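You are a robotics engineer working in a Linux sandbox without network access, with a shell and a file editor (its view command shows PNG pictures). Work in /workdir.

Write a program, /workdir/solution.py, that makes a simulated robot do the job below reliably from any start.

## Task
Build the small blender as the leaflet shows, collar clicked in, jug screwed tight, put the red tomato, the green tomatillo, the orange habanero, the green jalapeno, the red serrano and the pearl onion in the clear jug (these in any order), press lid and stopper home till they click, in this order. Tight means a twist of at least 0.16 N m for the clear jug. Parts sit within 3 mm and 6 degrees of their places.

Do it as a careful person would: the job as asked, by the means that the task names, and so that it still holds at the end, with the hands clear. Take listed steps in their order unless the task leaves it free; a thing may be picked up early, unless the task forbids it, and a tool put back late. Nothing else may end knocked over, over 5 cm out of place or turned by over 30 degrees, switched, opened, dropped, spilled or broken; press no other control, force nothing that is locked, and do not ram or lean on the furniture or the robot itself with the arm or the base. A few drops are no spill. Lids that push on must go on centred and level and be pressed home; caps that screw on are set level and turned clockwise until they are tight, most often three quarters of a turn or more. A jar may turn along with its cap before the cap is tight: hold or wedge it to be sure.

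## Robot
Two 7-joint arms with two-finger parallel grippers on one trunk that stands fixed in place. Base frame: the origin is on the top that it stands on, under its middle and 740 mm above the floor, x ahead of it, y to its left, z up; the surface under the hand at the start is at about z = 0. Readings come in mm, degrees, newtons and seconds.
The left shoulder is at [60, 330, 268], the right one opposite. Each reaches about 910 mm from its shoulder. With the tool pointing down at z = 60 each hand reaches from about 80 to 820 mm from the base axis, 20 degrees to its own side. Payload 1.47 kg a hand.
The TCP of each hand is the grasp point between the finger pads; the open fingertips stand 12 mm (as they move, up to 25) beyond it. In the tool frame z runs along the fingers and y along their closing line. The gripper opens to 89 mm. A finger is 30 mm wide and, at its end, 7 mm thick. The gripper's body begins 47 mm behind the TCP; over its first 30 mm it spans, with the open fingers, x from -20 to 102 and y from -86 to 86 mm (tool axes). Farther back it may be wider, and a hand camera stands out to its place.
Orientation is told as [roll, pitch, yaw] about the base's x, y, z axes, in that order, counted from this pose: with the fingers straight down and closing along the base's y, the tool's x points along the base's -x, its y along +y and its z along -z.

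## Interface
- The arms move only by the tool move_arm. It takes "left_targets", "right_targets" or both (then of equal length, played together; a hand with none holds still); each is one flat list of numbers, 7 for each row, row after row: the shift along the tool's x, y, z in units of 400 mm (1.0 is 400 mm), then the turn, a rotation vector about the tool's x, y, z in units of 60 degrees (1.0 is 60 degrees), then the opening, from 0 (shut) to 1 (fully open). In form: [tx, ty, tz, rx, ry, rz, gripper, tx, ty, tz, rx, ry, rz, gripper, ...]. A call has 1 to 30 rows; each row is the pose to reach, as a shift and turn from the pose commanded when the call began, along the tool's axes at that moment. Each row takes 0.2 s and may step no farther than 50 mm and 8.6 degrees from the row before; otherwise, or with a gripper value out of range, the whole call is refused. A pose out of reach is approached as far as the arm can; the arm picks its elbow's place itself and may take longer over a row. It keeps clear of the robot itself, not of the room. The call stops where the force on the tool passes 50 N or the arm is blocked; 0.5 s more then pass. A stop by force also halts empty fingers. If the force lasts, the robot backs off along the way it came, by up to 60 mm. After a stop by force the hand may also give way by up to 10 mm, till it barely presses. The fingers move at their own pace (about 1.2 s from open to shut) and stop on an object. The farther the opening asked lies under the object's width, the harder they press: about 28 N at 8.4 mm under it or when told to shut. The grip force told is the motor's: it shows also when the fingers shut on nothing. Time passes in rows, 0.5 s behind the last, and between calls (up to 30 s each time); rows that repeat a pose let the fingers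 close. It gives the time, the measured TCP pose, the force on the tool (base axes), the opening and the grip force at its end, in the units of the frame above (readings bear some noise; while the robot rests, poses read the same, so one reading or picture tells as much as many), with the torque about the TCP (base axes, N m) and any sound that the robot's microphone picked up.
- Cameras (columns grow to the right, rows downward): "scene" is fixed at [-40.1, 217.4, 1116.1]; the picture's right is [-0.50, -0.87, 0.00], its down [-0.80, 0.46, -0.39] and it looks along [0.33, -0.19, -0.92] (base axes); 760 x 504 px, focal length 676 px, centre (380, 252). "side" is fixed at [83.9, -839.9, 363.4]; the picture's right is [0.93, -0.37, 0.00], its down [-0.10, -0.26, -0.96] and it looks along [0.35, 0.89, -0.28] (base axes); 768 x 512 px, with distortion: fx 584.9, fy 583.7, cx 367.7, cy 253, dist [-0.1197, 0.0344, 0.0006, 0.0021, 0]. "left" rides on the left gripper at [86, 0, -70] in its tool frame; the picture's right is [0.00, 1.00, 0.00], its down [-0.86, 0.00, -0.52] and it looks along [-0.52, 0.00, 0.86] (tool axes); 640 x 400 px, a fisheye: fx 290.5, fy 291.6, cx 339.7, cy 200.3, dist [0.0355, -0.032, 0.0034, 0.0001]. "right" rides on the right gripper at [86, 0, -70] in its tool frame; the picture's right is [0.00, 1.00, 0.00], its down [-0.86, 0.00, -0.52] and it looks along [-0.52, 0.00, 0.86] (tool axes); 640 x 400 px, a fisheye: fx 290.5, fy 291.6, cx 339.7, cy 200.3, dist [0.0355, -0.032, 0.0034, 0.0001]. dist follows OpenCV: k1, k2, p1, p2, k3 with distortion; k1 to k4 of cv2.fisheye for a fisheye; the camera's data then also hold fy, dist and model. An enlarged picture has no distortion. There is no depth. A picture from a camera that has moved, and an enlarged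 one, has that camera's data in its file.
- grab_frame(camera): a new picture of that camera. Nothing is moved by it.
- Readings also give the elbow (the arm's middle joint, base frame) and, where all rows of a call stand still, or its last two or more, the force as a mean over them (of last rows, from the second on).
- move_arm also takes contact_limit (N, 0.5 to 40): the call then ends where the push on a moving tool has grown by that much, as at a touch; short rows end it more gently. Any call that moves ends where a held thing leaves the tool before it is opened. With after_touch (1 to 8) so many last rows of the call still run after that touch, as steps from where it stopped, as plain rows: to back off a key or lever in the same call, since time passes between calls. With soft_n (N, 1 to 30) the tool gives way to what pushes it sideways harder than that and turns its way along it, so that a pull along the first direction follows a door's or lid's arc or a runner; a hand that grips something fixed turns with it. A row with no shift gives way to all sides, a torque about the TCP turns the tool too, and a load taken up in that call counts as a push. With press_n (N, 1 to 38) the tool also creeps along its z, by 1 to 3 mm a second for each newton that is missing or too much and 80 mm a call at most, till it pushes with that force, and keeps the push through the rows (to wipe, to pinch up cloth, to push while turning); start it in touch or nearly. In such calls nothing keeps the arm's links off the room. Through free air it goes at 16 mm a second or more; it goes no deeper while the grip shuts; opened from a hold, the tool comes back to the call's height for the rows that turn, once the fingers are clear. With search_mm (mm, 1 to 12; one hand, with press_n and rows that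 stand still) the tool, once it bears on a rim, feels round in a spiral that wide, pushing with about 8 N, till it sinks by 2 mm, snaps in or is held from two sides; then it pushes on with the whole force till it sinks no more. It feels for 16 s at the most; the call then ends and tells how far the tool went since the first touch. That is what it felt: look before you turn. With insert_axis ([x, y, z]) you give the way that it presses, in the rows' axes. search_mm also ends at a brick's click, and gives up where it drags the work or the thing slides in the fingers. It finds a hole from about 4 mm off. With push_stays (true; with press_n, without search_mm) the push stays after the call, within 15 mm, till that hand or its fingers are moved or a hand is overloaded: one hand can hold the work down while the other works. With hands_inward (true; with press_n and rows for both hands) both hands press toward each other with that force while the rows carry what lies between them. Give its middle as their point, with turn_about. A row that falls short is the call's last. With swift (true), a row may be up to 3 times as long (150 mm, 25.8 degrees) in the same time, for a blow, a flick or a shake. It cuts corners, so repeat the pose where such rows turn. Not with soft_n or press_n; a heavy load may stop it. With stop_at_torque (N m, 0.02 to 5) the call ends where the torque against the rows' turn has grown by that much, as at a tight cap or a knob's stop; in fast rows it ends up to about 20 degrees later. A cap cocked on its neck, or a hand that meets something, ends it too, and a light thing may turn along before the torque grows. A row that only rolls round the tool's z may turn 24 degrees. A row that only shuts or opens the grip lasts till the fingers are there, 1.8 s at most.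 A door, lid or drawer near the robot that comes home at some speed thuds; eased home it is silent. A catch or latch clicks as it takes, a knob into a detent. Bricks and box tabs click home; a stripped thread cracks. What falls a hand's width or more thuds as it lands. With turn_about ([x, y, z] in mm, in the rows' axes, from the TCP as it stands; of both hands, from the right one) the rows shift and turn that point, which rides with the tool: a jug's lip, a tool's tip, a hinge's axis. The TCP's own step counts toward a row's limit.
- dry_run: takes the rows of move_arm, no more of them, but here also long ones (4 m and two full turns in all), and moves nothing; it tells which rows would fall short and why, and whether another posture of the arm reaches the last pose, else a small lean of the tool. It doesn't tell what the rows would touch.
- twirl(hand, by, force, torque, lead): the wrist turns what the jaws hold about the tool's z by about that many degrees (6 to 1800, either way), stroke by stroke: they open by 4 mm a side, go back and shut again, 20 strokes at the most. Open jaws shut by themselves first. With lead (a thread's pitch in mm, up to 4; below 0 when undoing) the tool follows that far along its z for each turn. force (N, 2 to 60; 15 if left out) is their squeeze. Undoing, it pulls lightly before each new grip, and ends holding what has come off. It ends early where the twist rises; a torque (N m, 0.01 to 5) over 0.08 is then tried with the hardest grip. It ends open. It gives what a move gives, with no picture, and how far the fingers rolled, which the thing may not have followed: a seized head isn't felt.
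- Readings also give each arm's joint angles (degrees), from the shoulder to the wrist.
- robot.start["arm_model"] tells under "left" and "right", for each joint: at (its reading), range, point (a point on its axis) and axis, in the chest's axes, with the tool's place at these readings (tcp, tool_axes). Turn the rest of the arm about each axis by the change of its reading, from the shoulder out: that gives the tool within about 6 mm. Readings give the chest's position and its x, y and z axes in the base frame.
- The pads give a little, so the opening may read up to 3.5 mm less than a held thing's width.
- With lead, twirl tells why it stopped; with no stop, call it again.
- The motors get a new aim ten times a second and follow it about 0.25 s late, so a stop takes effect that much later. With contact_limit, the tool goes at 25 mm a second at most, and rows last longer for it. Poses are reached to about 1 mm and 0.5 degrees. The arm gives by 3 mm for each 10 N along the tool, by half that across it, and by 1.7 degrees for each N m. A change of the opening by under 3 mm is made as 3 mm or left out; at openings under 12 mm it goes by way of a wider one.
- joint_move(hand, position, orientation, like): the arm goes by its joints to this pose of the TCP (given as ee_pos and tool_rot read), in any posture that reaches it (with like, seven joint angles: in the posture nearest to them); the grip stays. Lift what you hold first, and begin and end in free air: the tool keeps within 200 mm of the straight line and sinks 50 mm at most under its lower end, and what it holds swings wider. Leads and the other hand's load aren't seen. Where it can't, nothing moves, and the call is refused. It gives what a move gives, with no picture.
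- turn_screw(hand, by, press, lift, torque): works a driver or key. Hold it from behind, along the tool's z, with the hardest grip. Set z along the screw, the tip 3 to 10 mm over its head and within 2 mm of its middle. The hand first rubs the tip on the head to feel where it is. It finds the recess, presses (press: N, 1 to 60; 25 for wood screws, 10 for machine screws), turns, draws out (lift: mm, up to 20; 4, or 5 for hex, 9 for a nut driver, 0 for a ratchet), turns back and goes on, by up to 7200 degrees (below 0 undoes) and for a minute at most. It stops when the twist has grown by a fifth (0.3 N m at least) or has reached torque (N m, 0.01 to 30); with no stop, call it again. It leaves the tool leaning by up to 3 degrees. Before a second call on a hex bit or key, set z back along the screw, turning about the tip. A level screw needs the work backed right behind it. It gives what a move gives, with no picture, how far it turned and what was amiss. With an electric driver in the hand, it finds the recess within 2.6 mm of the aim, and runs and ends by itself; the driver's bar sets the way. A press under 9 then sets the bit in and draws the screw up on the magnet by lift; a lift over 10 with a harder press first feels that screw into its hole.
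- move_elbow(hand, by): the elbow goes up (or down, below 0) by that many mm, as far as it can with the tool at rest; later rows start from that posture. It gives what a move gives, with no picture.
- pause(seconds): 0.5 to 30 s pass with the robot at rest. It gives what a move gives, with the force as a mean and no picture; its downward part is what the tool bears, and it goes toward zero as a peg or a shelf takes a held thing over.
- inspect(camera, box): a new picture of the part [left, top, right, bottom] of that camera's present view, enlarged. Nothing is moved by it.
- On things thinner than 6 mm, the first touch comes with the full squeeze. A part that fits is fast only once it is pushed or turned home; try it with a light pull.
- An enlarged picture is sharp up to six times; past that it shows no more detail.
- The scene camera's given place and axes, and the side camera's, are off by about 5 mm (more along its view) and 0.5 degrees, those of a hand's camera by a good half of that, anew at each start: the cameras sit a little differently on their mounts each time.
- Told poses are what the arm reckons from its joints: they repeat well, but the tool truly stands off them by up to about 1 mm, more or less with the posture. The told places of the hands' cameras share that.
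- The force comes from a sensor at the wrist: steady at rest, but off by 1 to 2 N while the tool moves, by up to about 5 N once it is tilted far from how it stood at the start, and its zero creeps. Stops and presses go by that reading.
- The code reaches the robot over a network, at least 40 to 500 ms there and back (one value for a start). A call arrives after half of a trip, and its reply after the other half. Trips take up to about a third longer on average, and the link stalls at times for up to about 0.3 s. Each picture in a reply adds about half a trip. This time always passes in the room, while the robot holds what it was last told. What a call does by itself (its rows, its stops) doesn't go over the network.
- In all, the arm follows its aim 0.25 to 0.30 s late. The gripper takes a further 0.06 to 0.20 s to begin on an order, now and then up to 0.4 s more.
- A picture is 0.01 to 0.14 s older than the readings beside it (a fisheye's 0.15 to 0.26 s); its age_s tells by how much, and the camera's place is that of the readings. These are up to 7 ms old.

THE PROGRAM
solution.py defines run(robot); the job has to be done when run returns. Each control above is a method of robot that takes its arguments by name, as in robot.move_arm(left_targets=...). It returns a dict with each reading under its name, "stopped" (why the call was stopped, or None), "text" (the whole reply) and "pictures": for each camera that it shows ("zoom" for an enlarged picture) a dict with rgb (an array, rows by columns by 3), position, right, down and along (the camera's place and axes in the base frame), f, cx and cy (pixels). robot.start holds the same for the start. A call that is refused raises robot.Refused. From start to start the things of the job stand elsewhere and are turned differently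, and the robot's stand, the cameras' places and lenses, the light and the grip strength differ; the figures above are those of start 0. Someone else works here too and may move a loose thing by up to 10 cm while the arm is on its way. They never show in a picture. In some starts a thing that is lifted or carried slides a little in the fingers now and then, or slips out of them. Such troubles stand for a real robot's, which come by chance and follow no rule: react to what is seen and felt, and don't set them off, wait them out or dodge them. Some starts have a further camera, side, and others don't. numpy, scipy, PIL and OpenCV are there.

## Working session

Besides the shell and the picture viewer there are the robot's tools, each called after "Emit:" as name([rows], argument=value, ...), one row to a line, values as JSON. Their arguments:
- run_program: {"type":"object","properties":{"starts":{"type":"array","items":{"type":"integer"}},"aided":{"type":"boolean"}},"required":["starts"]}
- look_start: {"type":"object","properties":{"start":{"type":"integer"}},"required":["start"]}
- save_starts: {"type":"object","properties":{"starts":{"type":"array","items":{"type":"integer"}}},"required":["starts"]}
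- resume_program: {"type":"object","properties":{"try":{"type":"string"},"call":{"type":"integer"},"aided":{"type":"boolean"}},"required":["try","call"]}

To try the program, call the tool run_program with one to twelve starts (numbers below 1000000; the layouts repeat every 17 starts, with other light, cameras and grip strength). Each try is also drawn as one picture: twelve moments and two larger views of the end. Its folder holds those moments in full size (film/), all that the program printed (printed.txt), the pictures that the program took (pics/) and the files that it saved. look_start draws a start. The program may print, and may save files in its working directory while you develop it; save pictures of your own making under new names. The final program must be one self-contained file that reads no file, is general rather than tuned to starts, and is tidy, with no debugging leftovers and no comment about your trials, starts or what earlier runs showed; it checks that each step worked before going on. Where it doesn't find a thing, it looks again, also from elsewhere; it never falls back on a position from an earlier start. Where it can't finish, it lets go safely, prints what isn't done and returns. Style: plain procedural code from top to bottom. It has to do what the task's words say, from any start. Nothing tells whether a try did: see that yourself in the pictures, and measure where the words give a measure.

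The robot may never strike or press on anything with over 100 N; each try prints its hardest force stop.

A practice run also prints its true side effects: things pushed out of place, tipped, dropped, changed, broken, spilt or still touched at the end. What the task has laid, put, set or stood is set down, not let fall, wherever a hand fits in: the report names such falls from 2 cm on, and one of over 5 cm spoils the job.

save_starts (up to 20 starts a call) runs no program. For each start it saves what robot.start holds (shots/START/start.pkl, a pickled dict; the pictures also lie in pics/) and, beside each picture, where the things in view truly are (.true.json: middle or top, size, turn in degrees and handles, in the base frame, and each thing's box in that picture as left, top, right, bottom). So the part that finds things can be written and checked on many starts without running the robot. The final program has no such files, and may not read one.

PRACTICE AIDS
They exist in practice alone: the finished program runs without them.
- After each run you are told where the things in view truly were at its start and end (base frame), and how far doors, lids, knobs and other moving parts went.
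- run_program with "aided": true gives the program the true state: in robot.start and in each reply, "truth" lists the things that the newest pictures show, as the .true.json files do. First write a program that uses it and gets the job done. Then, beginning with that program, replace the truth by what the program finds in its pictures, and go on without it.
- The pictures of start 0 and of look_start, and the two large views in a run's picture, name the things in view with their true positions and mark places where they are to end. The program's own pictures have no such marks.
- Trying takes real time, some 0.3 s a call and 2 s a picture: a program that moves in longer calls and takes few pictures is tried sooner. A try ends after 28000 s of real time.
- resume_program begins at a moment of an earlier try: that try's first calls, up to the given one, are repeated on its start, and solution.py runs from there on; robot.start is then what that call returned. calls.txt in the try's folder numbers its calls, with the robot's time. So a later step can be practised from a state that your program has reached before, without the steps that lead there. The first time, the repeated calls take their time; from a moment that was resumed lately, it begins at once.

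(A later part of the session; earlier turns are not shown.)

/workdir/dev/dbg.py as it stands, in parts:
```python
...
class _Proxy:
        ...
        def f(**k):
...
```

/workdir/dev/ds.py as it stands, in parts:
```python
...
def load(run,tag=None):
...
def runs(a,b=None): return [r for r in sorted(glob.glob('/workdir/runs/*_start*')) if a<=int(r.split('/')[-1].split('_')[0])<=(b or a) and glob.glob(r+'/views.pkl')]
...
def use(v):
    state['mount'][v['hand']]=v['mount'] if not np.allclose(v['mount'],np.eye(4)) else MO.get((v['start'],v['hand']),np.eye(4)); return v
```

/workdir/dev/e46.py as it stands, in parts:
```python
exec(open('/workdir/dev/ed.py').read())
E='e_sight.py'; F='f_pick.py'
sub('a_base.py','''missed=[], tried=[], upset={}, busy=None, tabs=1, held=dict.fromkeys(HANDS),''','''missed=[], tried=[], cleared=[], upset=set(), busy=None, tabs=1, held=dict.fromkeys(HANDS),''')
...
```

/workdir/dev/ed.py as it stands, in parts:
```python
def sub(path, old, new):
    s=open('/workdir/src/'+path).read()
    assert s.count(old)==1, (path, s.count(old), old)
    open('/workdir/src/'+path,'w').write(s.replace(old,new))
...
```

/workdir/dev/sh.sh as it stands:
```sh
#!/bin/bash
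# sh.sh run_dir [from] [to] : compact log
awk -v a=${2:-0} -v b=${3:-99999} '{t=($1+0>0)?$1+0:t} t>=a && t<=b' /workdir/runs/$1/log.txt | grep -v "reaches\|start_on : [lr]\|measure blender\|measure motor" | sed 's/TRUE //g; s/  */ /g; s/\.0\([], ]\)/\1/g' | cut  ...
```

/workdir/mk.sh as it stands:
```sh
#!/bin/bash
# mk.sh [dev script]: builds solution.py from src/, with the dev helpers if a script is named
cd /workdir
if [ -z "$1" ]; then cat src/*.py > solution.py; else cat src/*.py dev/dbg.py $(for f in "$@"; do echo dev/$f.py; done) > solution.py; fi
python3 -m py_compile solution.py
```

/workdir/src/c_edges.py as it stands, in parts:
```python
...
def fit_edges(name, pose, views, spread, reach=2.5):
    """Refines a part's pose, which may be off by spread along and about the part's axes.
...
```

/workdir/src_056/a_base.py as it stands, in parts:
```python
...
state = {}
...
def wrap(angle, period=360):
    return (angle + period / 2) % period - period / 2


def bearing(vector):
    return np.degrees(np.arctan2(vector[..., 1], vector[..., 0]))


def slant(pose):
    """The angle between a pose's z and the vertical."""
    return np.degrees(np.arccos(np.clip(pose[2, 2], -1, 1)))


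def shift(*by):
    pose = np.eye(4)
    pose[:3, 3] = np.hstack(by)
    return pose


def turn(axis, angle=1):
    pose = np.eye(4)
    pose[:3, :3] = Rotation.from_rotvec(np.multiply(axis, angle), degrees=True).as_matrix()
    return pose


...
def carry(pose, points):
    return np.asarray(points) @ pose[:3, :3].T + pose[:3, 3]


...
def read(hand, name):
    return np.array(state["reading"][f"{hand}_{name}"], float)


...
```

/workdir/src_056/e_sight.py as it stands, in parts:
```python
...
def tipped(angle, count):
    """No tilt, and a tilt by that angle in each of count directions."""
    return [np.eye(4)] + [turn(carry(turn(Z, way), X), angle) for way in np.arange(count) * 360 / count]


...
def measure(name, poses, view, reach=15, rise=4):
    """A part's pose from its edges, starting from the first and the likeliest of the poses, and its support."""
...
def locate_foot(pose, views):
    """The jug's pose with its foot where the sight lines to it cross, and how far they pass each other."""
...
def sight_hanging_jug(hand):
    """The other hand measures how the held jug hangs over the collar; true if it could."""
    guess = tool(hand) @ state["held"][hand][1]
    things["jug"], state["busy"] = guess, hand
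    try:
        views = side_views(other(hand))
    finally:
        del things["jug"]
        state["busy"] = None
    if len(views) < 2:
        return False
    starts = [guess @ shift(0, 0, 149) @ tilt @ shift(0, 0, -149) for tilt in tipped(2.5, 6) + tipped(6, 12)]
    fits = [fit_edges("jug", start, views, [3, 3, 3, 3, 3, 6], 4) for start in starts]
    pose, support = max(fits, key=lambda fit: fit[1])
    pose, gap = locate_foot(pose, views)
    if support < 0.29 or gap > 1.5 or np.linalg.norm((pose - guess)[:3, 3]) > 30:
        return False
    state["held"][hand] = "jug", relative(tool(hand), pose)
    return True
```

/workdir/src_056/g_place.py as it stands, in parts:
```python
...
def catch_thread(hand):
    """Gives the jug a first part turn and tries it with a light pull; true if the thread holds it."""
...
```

```bash
cd /workdir && W=200 dev/sh.sh 056_start220 975 1110; grep survey runs/056_start22[029]/log.txt | cut -c1-220; W=230 dev/sh.sh 056_start172 440 640
```

```text
 979 press_home lid right: lid [283, -220, 260] yaw -57 tilt 0 z [246, 274]
 979 fit_lid : done lid [283, -220, 260] yaw -57 tilt 0 z [246, 274]
 982 measure stopper: #77 sup 0.10 err [-116.4 23.49 -7.98] tilt 0.0/0
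 982 sight stopper right: #77 False err [-136. 16. 0.] tilt 0.0/0
 990 measure stopper: #78 sup 0.33 err [-133.94 642.68 -8.46] tilt 0.1/0
 990 measure stopper: #78 sup 0.33 err [-100.56 641.09 -0.22] tilt 0.1/0
 990 measure stopper: #78 sup 0.32 err [-252.37 608.83 -7.97] tilt 7.0/0
 990 sight stopper left: #78 False err [-136. 16. 0.] tilt 0.0/0
 1000 sight stopper right: #79 False err [-136. 16. 0.] tilt 0.0/0
 1007 measure stopper: #80 sup 0.27 err [ 34.2 921.93 -9.24] tilt 7.1/0
 1007 measure stopper: #80 sup 0.26 err [ 87.62 915.05 0.63] tilt 0.2/0
 1007 measure stopper: #80 sup 0.30 err [-58.58 926.95 -7.38] tilt 0.0/0
 1007 sight stopper left: #80 False err [-136. 16. 0.] tilt 0.0/0
 1010 measure stopper: #81 sup 0.33 err [ 33.3 934.42 -0.21] tilt 7.1/0
 1010 measure stopper: #81 sup 0.43 err [ 22.01 926.42 -7.45] tilt 0.2/0
 1010 measure stopper: #81 sup 0.35 err [ 18.44 934.95 -8.51] tilt 7.0/0
 1010 sight stopper left: #81 False err [-136. 16. 0.] tilt 0.0/0
 1038 survey : coll:688,680 gask: haba:222,667 jala: jug:401,420 lid: moto:3,211 onio:670,562 roto:530,486 serr:764,732 stop:2,1126 toma: toma:
 1050 measure stopper: #88 sup 0.62 err [-3.74 -0.31 -1.59] tilt 22.2/0
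 1062 sight_fallen stopper: #91 True err [ 0.31 -0.15 0.58] tilt 3.0/0 stopper [322, -640, 20] yaw -105 tilt 0 z [8, 32]
 1086 measure stopper: #92 sup 0.74 err [-0.09 0.59 -1.23] tilt 2.8/0
 1096 touch right: False short [-0.2 -0.17 -0.59] F [-0.4 -0.3 -0.4] 
 1098 gripped stopper w=37.2 f=28.1 rel [ 0.3 -0.3 23.6]
 1099 gripped stopper w=37.2 f=27.9 rel [ 0.5 -0.3 23.4]
 1101 take stopper right: True w=37.2 f=27.6 stopper [322, -639, 145] yaw -105 tilt 0 z [133, 157]
runs/056_start220/log.txt:    28 survey : coll:6,349 gask:0,474 haba:1,372 jala:2 jug:2,418 lid:4,433 moto:1,384 onio:0,362 roto:1,441 serr:2,166 stop:135,666 toma:1 toma:2,169
runs/056_start220/log.txt:  1038         survey : coll:688,680 gask: haba:222,667 jala: jug:401,420 lid: moto:3,211 onio:670,562 roto:530,486 serr:764,732 stop:2,1126 toma: toma:
runs/056_start222/log.txt:    32 survey : coll:5,369 gask:5,492 haba:4,631 jala:6,380 jug:3,878 lid:2,489 moto:5,369 onio:5,395 roto:5,510 serr:4,169 stop:129,710 toma:4,412 toma:4,170
runs/056_start229/log.txt:    31 survey : coll:2,666 gask:0,517 haba:2,635 jala:5 jug:18,339 lid:6,480 moto:0,371 onio:2,546 roto:1,629 serr:5,163 stop:131,5 toma:1,185 toma:4,172
 441 touch left: False short [-0.43 0.19 -0.03] F [-0.2 0.2 -0.2] 
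 443 gripped jug w=8.8 f=27.8 rel [-51.3 -62.8 60.4]
 445 gripped jug w=8.5 f=27.9 rel [-51.3 -63.7 59.8]
 446 take jug left: True w=8.5 f=28.2 jug [232, 275, 164] yaw 89 tilt 85 z [71, 258]
 456 DRIFT jug move_arm touch left z=275 by [1.6 0.2 3.5] w=8.5 f=27.8
 456 touch left: False short [-0. -0.17 0.34] F [-0.1 -0.7 -0.3] [ -0.07 0.14 130.42]jug [309, -67, 202] yaw 49 tilt 2 z [125, 279]
 before ctr-err [-3.56 -0.32 3.15] yaw 1 tilt 0.1/2 foot [ -0.07 0.14 130.42] motor err [0.52 0.85 0. ] tilt 0.0/0 yaw 1 jug [309, -67, 202] yaw 49 tilt 2 z [125, 279]
 479 locate_foot : gap 0.68 moved [-1.83 7.8 -4.85]
 479 sight_hanging_jug left: True ctr-err [-0.45 4.77 -2.27] yaw 0 tilt 2.7/1 foot [ 4.93 2.66 125.3 ] motor err [0.52 0.85 0. ] tilt 0.0/0 yaw 1 jug [309, -67, 202] yaw 49 tilt 1 z [125, 279]
 479 bring jug left: True
 483 touch left: False short [ 0.6 0.32 -0.25] F [-0.5 -0.8 -0.5] [ 0.18 1.11 114.95]jug [306, -72, 192] yaw 49 tilt 4 z [112, 272]
 490 settle left: foot [ -0.18 0.1 115.37]
 493 touch left: True short [0.1 0.2 5.9] F [-1.1 -1.1 1.2] [ -0.3 0.45 109.28]jug [306, -71, 187] yaw 50 tilt 3 z [107, 266]
 495 orbit left: -20 tw 0.13 F [-0.5 -1. -0.5] z 258.4 rel 100 m -71 [287, -87] foot 108 tilt 3
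 497 orbit left: -20 tw 0.12 F [-0.7 -1. -0.3] z 258.4 rel 80 m -71 [287, -86] foot 107 tilt 3
 500 orbit left: -20 tw 0.16 F [-0.2 -1.2 -0.1] z 258.8 rel 60 m -71 [287, -86] foot 107 tilt 3
 501 touch left: False short [ 0.4 -0.3 0.3] F [-0.7 -1.2 -0.9] [ -0.19 0.61 117.32]jug [309, -92, 193] yaw -11 tilt 3 z [114, 272]
 505 catch_thread left: False
 505 lower jug left: False
 513 touch left: False short [-0.37 0.64 0.05] F [ 0.2 -0.2 -1.1] [ 0.11 0.27 129.84]jug [287, -65, 207] yaw 109 tilt 3 z [128, 286]
 before ctr-err [-4.16 2.06 -2.54] yaw 1 tilt 0.2/3 foot [ 0.11 0.27 129.84] motor err [ 0.52 -0.15 0. ] tilt 0.0/0 yaw 1 jug [287, -65, 207] yaw 109 tilt 3 z [128, 286]
 525 swing right: refused room 232/30/128 arm 106/-72/69 from [-38, -30, -1, 117, -1, 94, 1] to [109, -65, 7, 160, -28, 89, -81] other [79, 22, -2, 86, -37, 93, 111]
 525 travel right: NO TRAVEL
 525 swing right: refused room 232/-8/145 arm 106/-60/91 from [-38, -30, -1, 117, -1, 94, 1] to [150, -23, 3, 164, -46, 113, 152] other [79, 22, -2, 86, -37, 93, 111]
 525 travel right: NO TRAVEL
 525 swing right: refused room 232/12/127 arm 106/-80/63 from [-38, -30, -1, 117, -1, 94, 1] to [106, -43, 5, 149, -30, 87, -66] other [79, 22, -2, 86, -37, 93, 111]
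 525 travel right: NO TRAVEL
 525 swing right: refused room 232/-44/78 arm 106/-74/67 from [-38, -30, -1, 117, -1, 94, 1] to [116, 9, 0, 138, -52, 106, 155] other [79, 22, -2, 86, -37, 93, 111]
 525 swing right: refused room 232/101/135 arm 106/-89/-89 from [-38, -30, -1, 117, -1, 94, 1] to [88, -19, 2, 119, -51, 131, 99] other [79, 22, -2, 86, -37, 93, 111]
 525 travel right: NO TRAVEL
 525 swing right: refused room 232/146/146 arm 106/74/74 from [-38, -30, -1, 117, -1, 94, 1] to [-62, -27, -3, 167, 45, 114, -152] other [79, 22, -2, 86, -37, 93, 111]
 528 swing right: refused room 269/146/146 arm 84/74/74 from [-54, -26, -1, 110, 27, 132, -65] to [-62, -27, -3, 167, 45, 114, -152] other [79, 22, -2, 86, -37, 93, 111]
 528 travel right: NO TRAVEL
 528 swing right: refused room 269/105/128 arm 84/-50/56 from [-54, -26, -1, 110, 27, 132, -65] to [109, -92, 9, 168, -26, 96, -106] other [79, 22, -2, 86, -37, 93, 111]
 528 swing right: refused room 269/125/172 arm 84/-58/-56 from [-54, -26, -1, 110, 27, 132, -65] to [76, -37, 6, 114, -18, 104, -95] other [79, 22, -2, 86, -37, 93, 111]
 528 travel right: NO TRAVEL
 528 swing right: refused room 269/91/91 arm 84/60/60 from [-54, -26, -1, 110, 27, 132, -65] to [-46, -28, -5, 176, 55, 101, -153] other [79, 22, -2, 86, -37, 93, 111]
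 530 swing right: refused room 243/91/91 arm 53/39/60 from [-49, -29, -5, 126, 48, 131, -93] to [-46, -28, -5, 176, 55, 101, -153] other [79, 22, -2, 86, -37, 93, 111]
 530 travel right: NO TRAVEL
 530 swing right: refused room 243/17/91 arm 53/-69/87 from [-49, -29, -5, 126, 48, 131, -93] to [136, -22, 4, 172, -56, 101, 154] other [79, 22, -2, 86, -37, 93, 111]
 530 swing right: refused room 243/94/129 arm 53/-80/-50 from [-49, -29, -5, 126, 48, 131, -93] to [104, -30, 1, 130, -50, 139, 77] other [79, 22, -2, 86, -37, 93, 111]
 530 travel right: NO TRAVEL
 530 start_on : NO WAY of 84
 533 swing right: refused room 232/-44/78 arm 106/-75/67 from [-39, -30, -1, 117, 0, 93, 1] to [116, 9, 0, 138, -52, 106, 155] other [79, 22, -2, 86, -37, 93, 111]
 533 swing right: refused room 232/101/135 arm 106/-89/-89 from [-39, -30, -1, 117, 0, 93, 1] to [87, -19, 2, 119, -51, 131, 99] other [79, 22, -2, 86, -37, 93, 111]
 533 travel right: NO TRAVEL
 533 swing right: refused room 232/30/128 arm 106/-72/69 from [-39, -30, -1, 117, 0, 93, 1] to [109, -65, 7, 160, -28, 89, -81] other [79, 22, -2, 86, -37, 93, 111]
 533 travel right: NO TRAVEL
 533 swing right: refused room 232/146/146 arm 106/74/74 from [-39, -30, -1, 117, 0, 93, 1] to [-62, -27, -3, 167, 45, 114, -152] other [79, 22, -2, 86, -37, 93, 111]
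 536 swing right: refused room 270/146/146 arm 83/74/74 from [-54, -26, -1, 110, 27, 132, -65] to [-62, -27, -3, 167, 45, 114, -152] other [79, 22, -2, 86, -37, 93, 111]
 536 travel right: NO TRAVEL
 536 swing right: refused room 270/39/145 arm 83/-75/91 from [-54, -26, -1, 110, 27, 132, -65] to [150, -23, 3, 164, -46, 113, 152] other [79, 22, -2, 86, -37, 93, 111]
 536 travel right: NO TRAVEL
 536 swing right: refused room 270/17/127 arm 83/-72/63 from [-54, -26, -1, 110, 27, 132, -65] to [106, -43, 5, 149, -30, 87, -66] other [79, 22, -2, 86, -37, 93, 111]
 536 travel right: NO TRAVEL
 536 swing right: refused room 270/91/91 arm 83/60/60 from [-54, -26, -1, 110, 27, 132, -65] to [-46, -28, -5, 176, 55, 101, -153] other [79, 22, -2, 86, -37, 93, 111]
 538 swing right: refused room 244/91/91 arm 53/39/60 from [-49, -30, -5, 126, 48, 131, -93] to [-46, -28, -5, 176, 55, 101, -153] other [79, 22, -2, 86, -37, 93, 111]
 538 travel right: NO TRAVEL
 538 swing right: refused room 244/-13/134 arm 53/-70/78 from [-49, -30, -5, 126, 48, 131, -93] to [123, 10, -1, 129, -48, 115, 151] other [79, 22, -2, 86, -37, 93, 111]
 538 swing right: refused room 244/96/120 arm 53/-85/-85 from [-49, -30, -5, 126, 48, 131, -93] to [91, -14, 0, 114, -39, 145, 84] other [79, 22, -2, 86, -37, 93, 111]
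 538 travel right: NO TRAVEL
 538 swing right: refused room 244/92/128 arm 53/-57/56 from [-49, -30, -5, 126, 48, 131, -93] to [109, -92, 9, 168, -26, 96, -106] other [79, 22, -2, 86, -37, 93, 111]
 538 swing right: refused room 244/100/177 arm 53/-60/-50 from [-49, -30, -5, 126, 48, 131, -93] to [78, -36, 5, 112, -14, 107, -101] other [79, 22, -2, 86, -37, 93, 111]
 538 travel right: NO TRAVEL
 538 start_on : NO WAY of 84
 542 swing right: refused room 233/-44/78 arm 105/-75/66 from [-39, -30, -1, 117, 0, 93, 0] to [116, 9, 0, 138, -52, 106, 155] other [79, 22, -2, 86, -37, 93, 111]
 542 swing right: refused room 233/101/135 arm 105/-89/-89 from [-39, -30, -1, 117, 0, 93, 0] to [87, -19, 2, 119, -51, 131, 99] other [79, 22, -2, 86, -37, 93, 111]
 542 travel right: NO TRAVEL
 542 swing right: refused room 233/-8/145 arm 105/-60/91 from [-39, -30, -1, 117, 0, 93, 0] to [150, -23, 3, 164, -46, 113, 152] other [79, 22, -2, 86, -37, 93, 111]
 542 travel right: NO TRAVEL
 542 swing right: refused room 233/146/146 arm 105/74/74 from [-39, -30, -1, 117, 0, 93, 0] to [-62, -27, -3, 167, 45, 114, -152] other [79, 22, -2, 86, -37, 93, 111]
 545 swing right: refused room 270/146/146 arm 83/74/74 from [-54, -26, -1, 110, 27, 132, -65] to [-62, -27, -3, 167, 45, 114, -152] other [79, 22, -2, 86, -37, 93, 111]
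 545 travel right: NO TRAVEL
 545 swing right: refused room 270/53/128 arm 83/-89/69 from [-54, -26, -1, 110, 27, 132, -65] to [109, -65, 7, 160, -28, 89, -81] other [79, 22, -2, 86, -37, 93, 111]
 545 travel right: NO TRAVEL
 545 swing right: refused room 270/91/91 arm 83/60/60 from [-54, -26, -1, 110, 27, 132, -65] to [-46, -28, -5, 176, 55, 101, -153] other [79, 22, -2, 86, -37, 93, 111]
 547 swing right: refused room 244/91/91 arm 53/39/60 from [-49, -30, -5, 126, 49, 131, -94] to [-46, -28, -5, 176, 55, 101, -153] other [79, 22, -2, 86, -37, 93, 111]
 547 travel right: NO TRAVEL
 547 swing right: refused room 244/12/127 arm 53/-73/63 from [-49, -30, -5, 126, 49, 131, -94] to [106, -43, 5, 149, -30, 87, -66] other [79, 22, -2, 86, -37, 93, 111]
 547 travel right: NO TRAVEL
 547 swing right: refused room 244/92/128 arm 53/-57/56 from [-49, -30, -5, 126, 49, 131, -94] to [109, -92, 9, 168, -26, 96, -106] other [79, 22, -2, 86, -37, 93, 111]
 547 swing right: refused room 244/100/177 arm 53/-60/-50 from [-49, -30, -5, 126, 49, 131, -94] to [78, -36, 5, 112, -14, 107, -101] other [79, 22, -2, 86, -37, 93, 111]
 547 travel right: NO TRAVEL
 547 swing right: refused room 244/-14/134 arm 53/-70/78 from [-49, -30, -5, 126, 49, 131, -94] to [123, 10, -1, 129, -48, 115, 151] other [79, 22, -2, 86, -37, 93, 111]
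 547 swing right: refused room 244/96/120 arm 53/-85/-85 from [-49, -30, -5, 126, 49, 131, -94] to [91, -14, 0, 114, -39, 145, 84] other [79, 22, -2, 86, -37, 93, 111]
 547 travel right: NO TRAVEL
 547 start_on : NO WAY of 84
 550 sight_hanging_jug left: False ctr-err [-4.26 1.86 -2.44] yaw 1 tilt 0.2/3 foot [ 0.01 0.07 129.94] motor err [ 0.52 -0.15 0. ] tilt 0.0/0 yaw 1 jug [287, -65, 207] yaw 109 tilt 3 z [128, 286]
 550 bring jug left: False
 556 DRIFT jug joint_move swing left z=399 by [ 2.3 -0.2 5.2] w=8.2 f=28.0
 564 find_blender : right
 574 DRIFT jug joint_move swing left z=401 by [3.9 0.3 5.1] w=7.1 f=27.9
 574 bring jug left: False
 574 swing left: refused room 115/102/141 arm 198/198/487 from [66, -31, 1, 136, -1, 32, -8] to [6, -12, -1, 104, 21, 124, 0] other [-38, -30, -1, 117, 0, 93, 0]
 576 DRIFT jug joint_move swing left z=450 by [ 5.4 -1.5 5.4] w=6.5 f=27.7
 584 touch left: True short [ 0.9 -0.3 32.6] F [-0.1 0. -2.4] [-137.05 337. 71.56]jug [229, 269, 49] yaw 85 tilt 73 z [-57, 155]
 596 measure jug: #45 sup 0.61 ctr-err [2.28 0.72 1.21] yaw -0 tilt 84.3/85
 610 measure jug: #46 sup 0.59 ctr-err [2.69 1.54 0.28] yaw -1 tilt 84.1/85
 624 touch right: False short [-0.67 -0.46 -0.57] F [0.1 0. 1.5] 
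 626 gripped jug w=9.2 f=27.7 rel [-38.9 41.1 70.5]
 628 gripped jug w=9.2 f=28.1 rel [-37.5 41.1 70. ]
 630 take jug right: True w=9.2 f=28 jug [245, 260, 166] yaw 89 tilt 84 z [74, 259]
 639 touch right: False short [ 0.45 -0.81 -0.53] F [ 0. 0.8 -1.5] [ 0.34 -1.37 129.55]jug [307, -70, 203] yaw 52 tilt 3 z [124, 282]
 before ctr-err [-0.88 1.63 1.18] yaw -2 tilt 0.2/3 foot [ 0.34 -1.37 129.55] motor err [ 0.63 -0.01 0. ] tilt 0.0/0 yaw 1 jug [307, -70, 203] yaw 52 tilt 3 z [124, 282]
```

```bash
cd /workdir && grep -h -A1 "locate_foot" runs/05[016]_start*/log.txt | grep -v "^--" | paste - - | sed 's/  */ /g; s/sight_hanging_jug//; s/motor err.*//; s/locate_foot : //' | cut -c1-150; grep -c "catch_thread.*False" runs/05[016]_start*/log.txt | grep -v ":0"
```

```text
 322 gap 0.03 moved [-0.14 -0.14 -1.75]	 322  left: True ctr-err [ 0.52 1.3 -1.31] yaw 0 tilt 1.2/1 foot [ 0.95 0.29 128.54] 
 393 gap 0.31 moved [ 1.19 21.39 -8.09]	 393  left: False ctr-err [-1.14 8.9 10.83] yaw 5 tilt 0.3/3 foot [ -0.15 0.86 130.24] 
 434 gap 2.04 moved [-1.29 6.14 -6.33]	 434  left: True ctr-err [-1.87 5.51 8.91] yaw 1 tilt 4.1/4 foot [ 13.4 -0.44 132.88] 
 469 gap 0.01 moved [ 2.28 3.08 -8.98]	 469  left: False ctr-err [-0.86 6.83 9.44] yaw 0 tilt 0.1/3 foot [ -0.43 -0.09 131.77] 
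 510 gap 0.22 moved [ 0.55 7.47 -7.99]	 510  left: False ctr-err [-7.47 3.85 10.63] yaw -3 tilt 0.4/3 foot [ 1.46 -0.87 130.81] 
 576 gap 0.46 moved [-0.35 -0.21 -0.44]	 576  left: True ctr-err [ 0.14 0.16 -0.79] yaw -0 tilt 3.6/4 foot [ 7.11 -9.02 127.53] 
 607 gap 0.62 moved [-5.78 -1.75 -3.43]	 607  left: True ctr-err [-4. -2.28 -1.93] yaw -0 tilt 2.4/2 foot [ -4.88 3.81 124.2 ] 
 663 gap 0.06 moved [-0.61 1.44 -1.27]	 663  left: True ctr-err [ 1.44 -2.26 -1.19] yaw -4 tilt 3.3/4 foot [ -6.61 -0.63 130.89] 
 695 gap 0.30 moved [-2.46 2.51 -2.07]	 695  left: True ctr-err [-1.99 -0.36 -0.77] yaw -6 tilt 0.9/1 foot [ -1.69 0.53 130.34] 
 381 gap 0.03 moved [-0.76 1.14 -1.5 ]	 381  left: True ctr-err [-0.02 1.51 -1.51] yaw 0 tilt 2.0/2 foot [ 1.11 6.42 127.11] 
 455 gap 0.21 moved [-0.42 0.49 -0.59]	 455  left: True ctr-err [-0.66 -1.11 -0.65] yaw 0 tilt 0.6/1 foot [ -2.57 -1.39 129.85] 
 308 gap 0.25 moved [ 0.05 -0.86 -1.16]	 308  right: True ctr-err [ 1.34 0.06 -0.8 ] yaw -1 tilt 1.5/2 foot [ 2.99 -5.03 131.04] 
 627 gap 0.03 moved [-3.11 6.55 -5.96]	 627  left: True ctr-err [-0.16 4.68 -2.54] yaw -1 tilt 6.1/2 foot [ 3.99 -8.05 125.42] 
 688 gap 0.18 moved [ 1.3 1.82 -1.87]	 688  left: True ctr-err [-2.01 -0.84 -1.08] yaw 4 tilt 3.3/4 foot [ -0.39 1.59 129.73] 
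 618 gap 0.13 moved [-0.16 -1.24 -1.5 ]	 618  right: True ctr-err [-0.82 -1.56 -1.05] yaw -0 tilt 2.2/2 foot [ 1.02 -3.01 128.62] 
 368 gap 0.23 moved [-1.09 0.54 -1.46]	 368  left: True ctr-err [-0.83 0.94 -1.07] yaw 0 tilt 2.7/2 foot [ 0.42 4.87 128.23] 
 362 gap 0.09 moved [-1.53 1.56 -0.9 ]	 362  left: True ctr-err [-1.06 1.24 -1.32] yaw 0 tilt 2.3/2 foot [ 2.95 -0.07 129.84] 
 420 gap 0.09 moved [ 0.02 -0.32 -0.57]	 420  right: True ctr-err [-0.75 0.58 -0.91] yaw -0 tilt 2.2/2 foot [ 0.22 -0.14 129.74] 
 379 gap 0.11 moved [ 0.68 1.56 -1.37]	 379  left: True ctr-err [ 0.12 -1.1 -1.49] yaw 1 tilt 1.8/2 foot [ -5.03 -1. 128.21] 
 433 gap 0.10 moved [-0.67 1.66 -1.56]	 433  left: True ctr-err [-0.31 -0.4 -1.62] yaw -2 tilt 1.7/1 foot [ -3.47 -1.5 128.93] 
 446 gap 0.10 moved [-1.86 -1.7 -1.51]	 446  right: True ctr-err [ 0.39 -1.13 -0.52] yaw -0 tilt 2.6/2 foot [ 1.95 1.82 130.09] 
 422 gap 0.97 moved [-0.44 0.26 0.11]	 422  left: True ctr-err [-1.48 -0.88 -0.69] yaw 1 tilt 2.9/2 foot [ -1.39 -6.26 131.62] 
 384 gap 0.04 moved [-0.55 0.51 -1.31]	 384  left: True ctr-err [ 1.58 -1.03 -1.29] yaw -0 tilt 1.1/1 foot [ -0.55 -3.46 129.64] 
 385 gap 0.28 moved [-0.32 0.39 -0.48]	 385  left: True ctr-err [-0.33 -1.02 -0.58] yaw -0 tilt 1.8/2 foot [ -3.76 -0.78 132.35] 
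 413 gap 0.05 moved [ 0.27 -0.86 -1.04]	 413  right: True ctr-err [ 1.34 0.28 -1.06] yaw -0 tilt 3.5/3 foot [ -4.77 6.18 129.6 ] 
 421 gap 0.14 moved [-0.88 1.53 -1.23]	 421  left: True ctr-err [ 0.74 2.19 -0.76] yaw 2 tilt 2.2/2 foot [ 3.43 -2.18 129.91] 
 456 gap 0.21 moved [-0.2 -0.87 -0.99]	 456  right: True ctr-err [ 1.73 -0.36 -0.91] yaw -1 tilt 2.5/3 foot [ 5.11 0.99 131.8 ] 
 481 gap 0.00 moved [ 0.04 0.69 -1.11]	 481  left: True ctr-err [ 0.71 -1.28 -1.13] yaw -0 tilt 2.1/2 foot [ -6.11 -3.14 128.62] 
 556 gap 0.08 moved [-1.02 -0.15 -1.12]	 556  left: True ctr-err [ 0.81 -0.38 -1.2 ] yaw 0 tilt 1.7/2 foot [ -4.68 0.57 127.79] 
 598 gap 0.10 moved [ 0.72 0.95 -1.19]	 598  left: True ctr-err [ 1.4 -0.42 -1.36] yaw 0 tilt 0.5/0 foot [ -0.23 0.21 129.9 ] 
 391 gap 0.00 moved [-0.01 0.27 -0.36]	 391  left: True ctr-err [ 1.51 -0.64 -0.66] yaw -1 tilt 1.5/1 foot [ -1.35 -5.01 130.18] 
 479 gap 0.68 moved [-1.83 7.8 -4.85]	 479  left: True ctr-err [-0.45 4.77 -2.27] yaw 0 tilt 2.7/1 foot [ 4.93 2.66 125.3 ] 
 666 gap 0.00 moved [-0.22 -0.37 -0.88]	 666  right: True ctr-err [ 1.31 1.17 -0.64] yaw 1 tilt 2.4/3 foot [ 2.64 -5.52 128.5 ] 
 479 gap 0.19 moved [-0.32 0.18 -0.82]	 479  left: True ctr-err [ 0.57 0.59 -0.4 ] yaw 0 tilt 2.3/2 foot [ -1.57 -7.79 129.76] 
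 359 gap 0.15 moved [ 0.09 -0.6 -1.21]	 359  right: True ctr-err [ 0.6 0.85 -1.19] yaw -0 tilt 1.6/2 foot [ -0.52 4.72 130.03] 
 407 gap 0.09 moved [-0.54 0.83 -1.23]	 407  left: True ctr-err [-1.66 0.24 -1.24] yaw 0 tilt 2.4/3 foot [ -2.56 3.91 129.15] 
 405 gap 0.02 moved [ 0.62 0.21 -0.93]	 405  left: True ctr-err [ 1.2 0.25 -1.16] yaw 0 tilt 1.8/1 foot [ 3.25 -3.03 129.55] 
 449 gap 0.28 moved [-2.05 1.96 -1.44]	 449  left: True ctr-err [-0.71 1.08 -0.68] yaw 1 tilt 2.1/2 foot [ 2.17 -0.22 129.43] 
 418 gap 0.22 moved [-0.5 -1.21 -1.23]	 418  right: True ctr-err [ 0.59 -1.05 -0.29] yaw -1 tilt 2.4/2 foot [ 4.52 -0.06 131.36] 
 382 gap 0.34 moved [-0.62 0.78 -1.02]	 382  left: True ctr-err [-0.07 0.48 -0.73] yaw -1 tilt 2.0/2 foot [ -2.32 6.26 131.29] 
 386 gap 0.18 moved [-0.18 0.67 -1.18]	 386  left: True ctr-err [ 0.62 0.79 -0.91] yaw 0 tilt 1.7/2 foot [ 2.77 0.26 129.73] 
 386 gap 0.15 moved [-0.65 0.17 -1.96]	 386  left: True ctr-err [ 0.48 1.75 -0.87] yaw -0 tilt 1.1/2 foot [ 3.59 2.1 129.05] 
 442 gap 0.00 moved [ 0.09 0.52 -0.63]	 442  left: True ctr-err [-0.99 -2.05 -1.31] yaw -5 tilt 1.6/1 foot [ -1.6 -3.53 130.25] 
 409 gap 0.96 moved [-0.04 -1.59 -1.75]	 409  left: True ctr-err [-0.24 -1.38 -1.16] yaw -2 tilt 1.8/2 foot [ -4.14 -1.12 125.84] 
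runs/050_start158/log.txt:1
runs/050_start163/log.txt:1
runs/056_start172/log.txt:1
```

```bash
cd /workdir && ls -t $(grep -l "locate_foot" dev/t*.py) | head -3; cat $(ls -t $(grep -l "locate_foot" dev/t*.py) | head -1)
```

```text
dev/t49.py
dev/t42.py
dev/t23.py
exec(open('/workdir/dev/t23.py').read().split("if __name__")[0])
import time
from multiprocessing import Pool
def ctr(p,t): 
    q=p@turn(Z,wrap(t['yaw']-bearing(p[:3,0]))); return carry(q,[23,0,74.7])
def one(a):
    r,views,guess,mounts=a; state['mount'].update(mounts)
    v=views[-1]; t=v['raw']['jug']; m=np.array([*v['true']['motor'][:2,3],0]); tc=np.array(t['centre'])-m
    out=f"{r[-11:]} true tilt {t['tilt']}"
    for label,tl in ('old',tipped(2.5,6)+tipped(6,12)),('wide',tipped(11,18)[1:]+tipped(16,24)[1:]):
        t0=time.time()
        starts=[guess@shift(0,0,149)@tilt@shift(0,0,-149) for tilt in tl]
        if label=='wide':
            starts=sorted(starts,key=lambda s:-sum(search_edges('jug',s,w,0,6)[0] for w in views))[:10]
        p,s=max((fit_edges("jug",s,views,[3,3,3,3,3,6],4) for s in starts),key=lambda f:f[1]); q,gap=locate_foot(p,views)
        out+=f" | {label} s {s:.2f} gap {gap:.1f} tilt {slant(q):.1f} off {np.linalg.norm((q-guess)[:3,3]):.0f} err {np.linalg.norm((ctr(q,t)-tc)[:2]):.1f} {time.time()-t0:.0f}s"
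    return out
A=[(r,v,g,dict(state['mount'])) for r,v,g in pairs(48)]
with Pool(2) as p: print('\n'.join(p.map(one,A,1)))
```

```bash
cd /workdir && sed -n '1,/__name__/p' dev/t23.py
```

```text
exec(open('/workdir/dev/ds.py').read())
state['built']=['motor','collar','rotor','gasket']; MODELS['blender']=blender_model()
ims=[];L=[]
def pairs(n):
  for r in runs(n):
    al=load(r); vs=[(al[i-1],v) for i,v in enumerate(al) if v['tag'].startswith('sight_hanging')]
    for k in range(0,len(vs)-1,2):
        pair=vs[k:k+2]; views=[]
        for b,v in pair:
            use(v); m=measure('blender',[b['things']['motor']],b,4.5,0.7)[0]
            off=carry(m,112*Z)-112*Z
            views.append(dict(v,tool=shift(-off)@v['tool'])); views[-1]['m']=shift(-off)@m
        guess=shift(-v['things']['motor'][:3,3])@v['things']['jug']
        yield r,views,guess
def show(v,p,n="jug's foot"):
    c=project(v,np.array([0,0,128.])); S=3; 
    im=(255*(v['rgb']/255.)**0.7).astype(np.uint8)
    M=np.array([[S,0,260-S*c[0]],[0,S,220-S*c[1]]]); big=cv2.warpAffine(im,M,(520,440),flags=cv2.INTER_CUBIC)
    for n,q,col in((n,p,(255,0,255)),('blender',v['m'],(0,255,0))):
        P,T,W=visible_edges(n,q,v)
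        for u,w in zip(project(v,carry(q,P)),W):
            if w>0: cv2.circle(big,tuple((S*u+M[:,2]).round().astype(int).tolist()),1,col,-1)
    return big
if __name__=='__main__':
```

```bash
cd /workdir && cat > dev/t75.py <<'EOF'
exec(open('/workdir/dev/t23.py').read().split("if __name__")[0])
import time
from multiprocessing import Pool
def pairs(r):
    al=load(r); vs=[(al[i-1],v) for i,v in enumerate(al) if v['tag'].startswith('sight_hanging')]
    for k in range(len(vs)-1):
        pair=vs[k:k+2]; views=[]
        if not np.allclose(pair[0][1]['things']['jug'][:3,:3],pair[1][1]['things']['jug'][:3,:3]): continue
        for b,v in pair:
            use(v); m=measure('blender',[b['things']['motor']],b,4.5,0.7)[0]
            off=carry(m,112*Z)-112*Z
            views.append(dict(v,tool=shift(-off)@v['tool'])); views[-1]['m']=shift(-off)@m
        guess=shift(-v['things']['motor'][:3,3])@v['things']['jug']
        yield r,views,guess,dict(state['mount'])
def ctr(p,t): 
    q=p@turn(Z,wrap(t['yaw']-bearing(p[:3,0]))); return carry(q,[23,0,74.7])
def one(r):
  outs=[]
  for r,views,guess,mounts in pairs(r):
    v=views[-1]; t=v['raw']['jug']; m=np.array([*v['true']['motor'][:2,3],0]); tc=np.array(t['centre'])-m
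    out=f"{r[-12:]} tilt {t['tilt']}"
    starts=[guess@shift(0,0,149)@tilt@shift(0,0,-149) for tilt in tipped(2.5,6)+tipped(6,12)]
    for k in range(2):
        p,s=max((fit_edges("jug",s,views,[3,3,3,3,3,6],4) for s in starts),key=lambda f:f[1]); q,gap=locate_foot(p,views)
        out+=f" | s {s:.2f} gap {gap:.1f} mv {np.linalg.norm((q-p)[:3,3]):4.1f} tilt {slant(q):.1f} err {np.linalg.norm((ctr(q,t)-tc)[:2]):.1f} {(ctr(q,t)-tc)[2]:.1f}"
        starts=[q@tilt for tilt in tipped(3,6)+tipped(6,8)[1:]]
    outs.append(out)
  return '\n'.join(outs)
with Pool(2) as p: print('\n'.join(p.map(one,runs(50,51)+runs(56),1)))
EOF
time OMP_NUM_THREADS=1 python3 dev/t75.py
```

```text
050_start154 tilt 1 | s 0.45 gap 0.0 mv  1.8 tilt 1.2 err 0.8 -1.3 | s 0.46 gap 0.0 mv  1.8 tilt 1.3 err 0.7 -1.3
050_start156 tilt 3 | s 0.23 gap 0.3 mv 22.9 tilt 1.9 err 26.0 4.1 | s 0.16 gap 2.9 mv  9.1 tilt 3.7 err 32.3 1.3
050_start156 tilt 4 | s 0.32 gap 2.0 mv  8.9 tilt 4.1 err 4.5 8.9 | s 0.24 gap 0.0 mv  5.8 tilt 3.2 err 2.2 4.3
050_start156 tilt 3 | s 0.23 gap 0.0 mv  9.8 tilt 5.5 err 2.5 2.2 | s 0.49 gap 0.0 mv  1.4 tilt 3.2 err 1.4 -0.2
050_start156 tilt 3 | s 0.21 gap 0.2 mv 11.0 tilt 6.0 err 4.3 5.6 | s 0.23 gap 0.2 mv  7.3 tilt 2.9 err 1.4 -1.1
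050_start156 tilt 4 | s 0.39 gap 0.5 mv  0.6 tilt 3.6 err 0.4 -0.8 | s 0.41 gap 0.3 mv  0.5 tilt 3.2 err 0.3 -0.6
050_start158 tilt 2 | s 0.34 gap 0.6 mv  6.9 tilt 2.4 err 4.3 -1.9 | s 0.43 gap 0.0 mv  1.3 tilt 2.5 err 0.8 -1.1
050_start158 tilt 4 | s 0.42 gap 0.1 mv  2.0 tilt 3.3 err 1.8 -1.3 | s 0.42 gap 0.0 mv  2.1 tilt 3.3 err 1.9 -1.4
050_start158 tilt 1 | s 0.42 gap 0.3 mv  4.1 tilt 0.9 err 0.5 -0.8 | s 0.38 gap 0.2 mv  0.7 tilt 2.5 err 1.8 -0.1
050_start159 tilt 2 | s 0.43 gap 0.0 mv  2.0 tilt 2.0 err 1.6 -1.5 | s 0.43 gap 0.0 mv  1.8 tilt 2.0 err 1.4 -1.4
050_start161 tilt 1 | s 0.45 gap 0.2 mv  0.8 tilt 0.5 err 0.6 -0.7 | s 0.44 gap 0.3 mv  1.2 tilt 0.9 err 0.8 -0.7
050_start162 tilt 2 | s 0.54 gap 0.2 mv  1.4 tilt 1.5 err 1.3 -0.8 | s 0.53 gap 0.2 mv  1.4 tilt 1.5 err 1.3 -0.8
050_start163 tilt 2 | s 0.32 gap 0.0 mv  9.4 tilt 6.1 err 5.0 -2.6 | s 0.44 gap 0.0 mv  2.0 tilt 2.3 err 0.9 -1.6
050_start163 tilt 4 | s 0.40 gap 0.2 mv  2.9 tilt 3.3 err 1.3 -1.2 | s 0.40 gap 0.0 mv  1.8 tilt 3.9 err 1.7 -1.4
050_start164 tilt 2 | s 0.40 gap 0.1 mv  2.0 tilt 2.2 err 0.9 -1.1 | s 0.39 gap 0.1 mv  2.0 tilt 2.2 err 0.9 -1.1
050_start166 tilt 2 | s 0.46 gap 0.2 mv  1.9 tilt 2.7 err 1.0 -1.1 | s 0.46 gap 0.2 mv  1.9 tilt 2.7 err 1.0 -1.1
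050_start168 tilt 2 | s 0.45 gap 0.1 mv  2.4 tilt 2.3 err 1.8 -1.3 | s 0.44 gap 0.0 mv  0.8 tilt 2.2 err 1.9 -1.4
/050_start28 tilt 2 | s 0.46 gap 0.1 mv  0.7 tilt 2.2 err 0.7 -0.9 | s 0.46 gap 0.1 mv  0.7 tilt 2.2 err 0.7 -0.9

051_start156 tilt 2 | s 0.50 gap 0.1 mv  2.2 tilt 1.9 err 0.2 -1.5 | s 0.50 gap 0.1 mv  2.2 tilt 1.8 err 0.2 -1.5
051_start158 tilt 1 | s 0.41 gap 0.1 mv  2.4 tilt 1.7 err 0.7 -1.6 | s 0.41 gap 0.1 mv  2.2 tilt 1.7 err 0.9 -1.6
051_start164 tilt 2 | s 0.43 gap 0.1 mv  2.9 tilt 2.6 err 0.9 -0.5 | s 0.39 gap 0.0 mv  1.0 tilt 3.0 err 1.4 -0.6
051_start170 tilt 2 | s 0.42 gap 1.0 mv  0.5 tilt 2.9 err 1.6 -0.7 | s 0.42 gap 1.0 mv  0.5 tilt 2.9 err 1.6 -0.7

051_start174 tilt 1 | s 0.42 gap 0.0 mv  1.5 tilt 1.1 err 1.5 -1.3 | s 0.41 gap 0.1 mv  1.5 tilt 1.1 err 1.5 -1.3
051_start177 tilt 2 | s 0.42 gap 0.3 mv  0.7 tilt 1.7 err 1.2 -0.6 | s 0.48 gap 0.2 mv  1.1 tilt 2.0 err 1.4 -0.7
051_start182 tilt 3 | s 0.43 gap 0.1 mv  1.4 tilt 3.6 err 1.5 -1.1 | s 0.45 gap 0.0 mv  0.7 tilt 3.0 err 0.8 -0.8
051_start184 tilt 2 | s 0.43 gap 0.1 mv  2.3 tilt 2.2 err 1.3 -0.8 | s 0.48 gap 0.1 mv  2.3 tilt 2.0 err 0.6 -0.8
051_start186 tilt 3 | s 0.52 gap 0.2 mv  1.3 tilt 2.5 err 1.9 -0.9 | s 0.52 gap 0.2 mv  1.3 tilt 2.4 err 1.9 -0.9
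051_start190 tilt 2 | s 0.48 gap 0.0 mv  1.3 tilt 2.1 err 1.3 -1.1 | s 0.48 gap 0.0 mv  1.3 tilt 2.1 err 1.4 -1.1
051_start190 tilt 2 | s 0.51 gap 0.1 mv  1.5 tilt 1.7 err 0.7 -1.2 | s 0.51 gap 0.1 mv  1.5 tilt 1.7 err 0.7 -1.2
051_start190 tilt 0 | s 0.47 gap 0.1 mv  1.7 tilt 0.5 err 1.2 -1.4 | s 0.47 gap 0.1 mv  1.5 tilt 0.5 err 1.1 -1.3
/051_start55 tilt 1 | s 0.51 gap 0.0 mv  0.5 tilt 1.5 err 1.4 -0.7 | s 0.51 gap 0.0 mv  0.8 tilt 1.2 err 1.1 -0.7
056_start172 tilt 1 | s 0.38 gap 0.7 mv  9.4 tilt 2.7 err 4.0 -2.3 | s 0.49 gap 0.2 mv  1.6 tilt 1.6 err 0.2 -0.9
056_start172 tilt 3 | s 0.43 gap 0.0 mv  1.0 tilt 2.4 err 0.9 -0.6 | s 0.43 gap 0.0 mv  0.3 tilt 3.3 err 1.9 -1.2
056_start206 tilt 2 | s 0.51 gap 0.2 mv  0.9 tilt 2.3 err 0.5 -0.4 | s 0.51 gap 0.3 mv  0.7 tilt 2.3 err 0.7 -0.4
056_start216 tilt 2 | s 0.45 gap 0.2 mv  1.4 tilt 1.6 err 1.2 -1.2 | s 0.45 gap 0.1 mv  1.2 tilt 1.6 err 1.3 -1.1
056_start217 tilt 3 | s 0.44 gap 0.1 mv  1.6 tilt 2.4 err 2.3 -1.2 | s 0.46 gap 0.1 mv  0.3 tilt 3.8 err 0.9 -0.6
056_start218 tilt 2 | s 0.44 gap 0.0 mv  1.1 tilt 1.8 err 0.9 -1.2 | s 0.44 gap 0.0 mv  1.3 tilt 1.6 err 0.8 -1.2
056_start219 tilt 2 | s 0.44 gap 0.3 mv  3.2 tilt 2.1 err 1.8 -0.7 | s 0.43 gap 0.1 mv  1.2 tilt 2.0 err 2.1 -0.7
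056_start220 tilt 2 | s 0.48 gap 0.2 mv  1.8 tilt 2.4 err 1.5 -0.3 | s 0.49 gap 0.2 mv  1.8 tilt 2.4 err 1.5 -0.3
056_start221 tilt 2 | s 0.45 gap 0.3 mv  1.4 tilt 2.0 err 1.1 -0.7 | s 0.44 gap 0.3 mv  1.7 tilt 2.0 err 1.2 -0.9
056_start222 tilt 2 | s 0.44 gap 0.2 mv  1.4 tilt 1.7 err 1.1 -0.9 | s 0.44 gap 0.2 mv  1.4 tilt 2.0 err 0.8 -0.8
056_start223 tilt 2 | s 0.46 gap 0.2 mv  2.1 tilt 1.1 err 2.0 -0.9 | s 0.43 gap 0.2 mv  2.0 tilt 1.5 err 1.8 -0.8
056_start226 tilt 1 | s 0.44 gap 0.0 mv  0.8 tilt 1.6 err 1.5 -1.4 | s 0.44 gap 0.0 mv  0.8 tilt 1.7 err 1.5 -1.4
056_start229 tilt 2 | s 0.39 gap 1.0 mv  2.5 tilt 1.8 err 1.0 -1.2 | s 0.51 gap 1.0 mv  2.7 tilt 1.8 err 1.0 -1.2
real	0m51.522s
user	1m37.271s
sys	0m3.696s
```

```bash
cd /workdir && cat > dev/e47.py <<'EOF'
exec(open('/workdir/dev/ed.py').read())
sub('e_sight.py','''    starts = [guess @ shift(0, 0, 149) @ tilt @ shift(0, 0, -149) for tilt in tipped(2.5, 6) + tipped(6, 12)]
    fits = [fit_edges("jug", start, views, [3, 3, 3, 3, 3, 6], 4) for start in starts]
    pose, support = max(fits, key=lambda fit: fit[1])
    pose, gap = locate_foot(pose, views)
''','''    pose = guess
    for pivot in 149, 0, 0:
        starts = [pose @ shift(0, 0, pivot) @ tilt @ shift(0, 0, -pivot) for tilt in tipped(2.5, 6) + tipped(6, 12)]
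        fits = [fit_edges("jug", start, views, [3, 3, 3, 3, 3, 6], 4) for start in starts]
        pose, support = max(fits, key=lambda fit: fit[1])
        pose, gap = locate_foot(pose, views)
''')
EOF
python3 dev/e47.py; ./mk.sh; awk 'length>120' solution.py; python3 -m pyflakes solution.py 2>&1 | head; python3 - <<'EOF'
import ast,re
s=open('/workdir/solution.py').read(); t=ast.parse(s)
names=[n.name for n in t.body if isinstance(n,(ast.FunctionDef,ast.ClassDef))]+[x.id for n in t.body if isinstance(n,ast.Assign) for x in ast.walk(n.targets[0]) if isinstance(x,ast.Name)]
print([n for n in names if len(re.findall(r'\b'+n+r'\b',s))<2])
import builtins
G=set(names)|set(dir(builtins))|{'cv2','np','ndimage','optimize','Rotation'}
for f in t.body:
    if isinstance(f,ast.FunctionDef):
        st={x.id for x in ast.walk(f) if isinstance(x,ast.Name) and isinstance(x.ctx,ast.Store)}|{a.arg for a in ast.walk(f) if isinstance(a,ast.arg)}|{x.name for x in ast.walk(f) if isinstance(x,(ast.FunctionDef,ast.ExceptHandler))}
        ld={x.id for x in ast.walk(f) if isinstance(x,ast.Name) and isinstance(x.ctx,ast.Load)}
        if ld-st-G: print('undefined',f.name,ld-st-G)
        if st-ld-{'_',f.name,None}: print('unused',f.name,st-ld-{'_',f.name,None})
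print({k:len(re.findall(r'state\["'+k+'"',s)) for k in set(re.findall(r'state\["(\w+)"',s))})
print(len(s.splitlines())); print([l for l in s.splitlines() if re.search(r'truth|open\(|pickle|trial|start \d',l)])
EOF
```

```text
python3.13: No module named pyflakes
[]
{'reading': 4, 'opening': 7, 'held': 23, 'cleared': 2, 'heard': 4, 'upset': 5, 'busy': 4, 'handicap': 3, 'origin': 6, 'arms': 4, 'stand': 3, 'robot': 2, 'lens': 2, 'tried': 9, 'mount': 4, 'spotted': 3, 'tabs': 3, 'built': 14, 'missed': 2}
1874
[]
```

```bash
cd /workdir && ./mk.sh && wc -l solution.py && grep -n "truth\|open(\|log(" solution.py | head; md5sum solution.py; cat src/*.py | md5sum; python -c "import ast;ast.parse(open('solution.py').read())"; ls runs | tail -3
```

```text
1874 solution.py
626:        view[blur] = cv2.GaussianBlur(np.log(view["rgb"].astype(np.float32) + 14), (0, 0), blur)
787:    level = {"dark": -np.log(high + 8) / 0.3, "white": np.log(low + 8) / 0.25, "grey": -saturation / 0.2}[colour]
becc4af2d5c845594a234c799bf7a365  solution.py
becc4af2d5c845594a234c799bf7a365  -
056_start223
056_start226
056_start229
```

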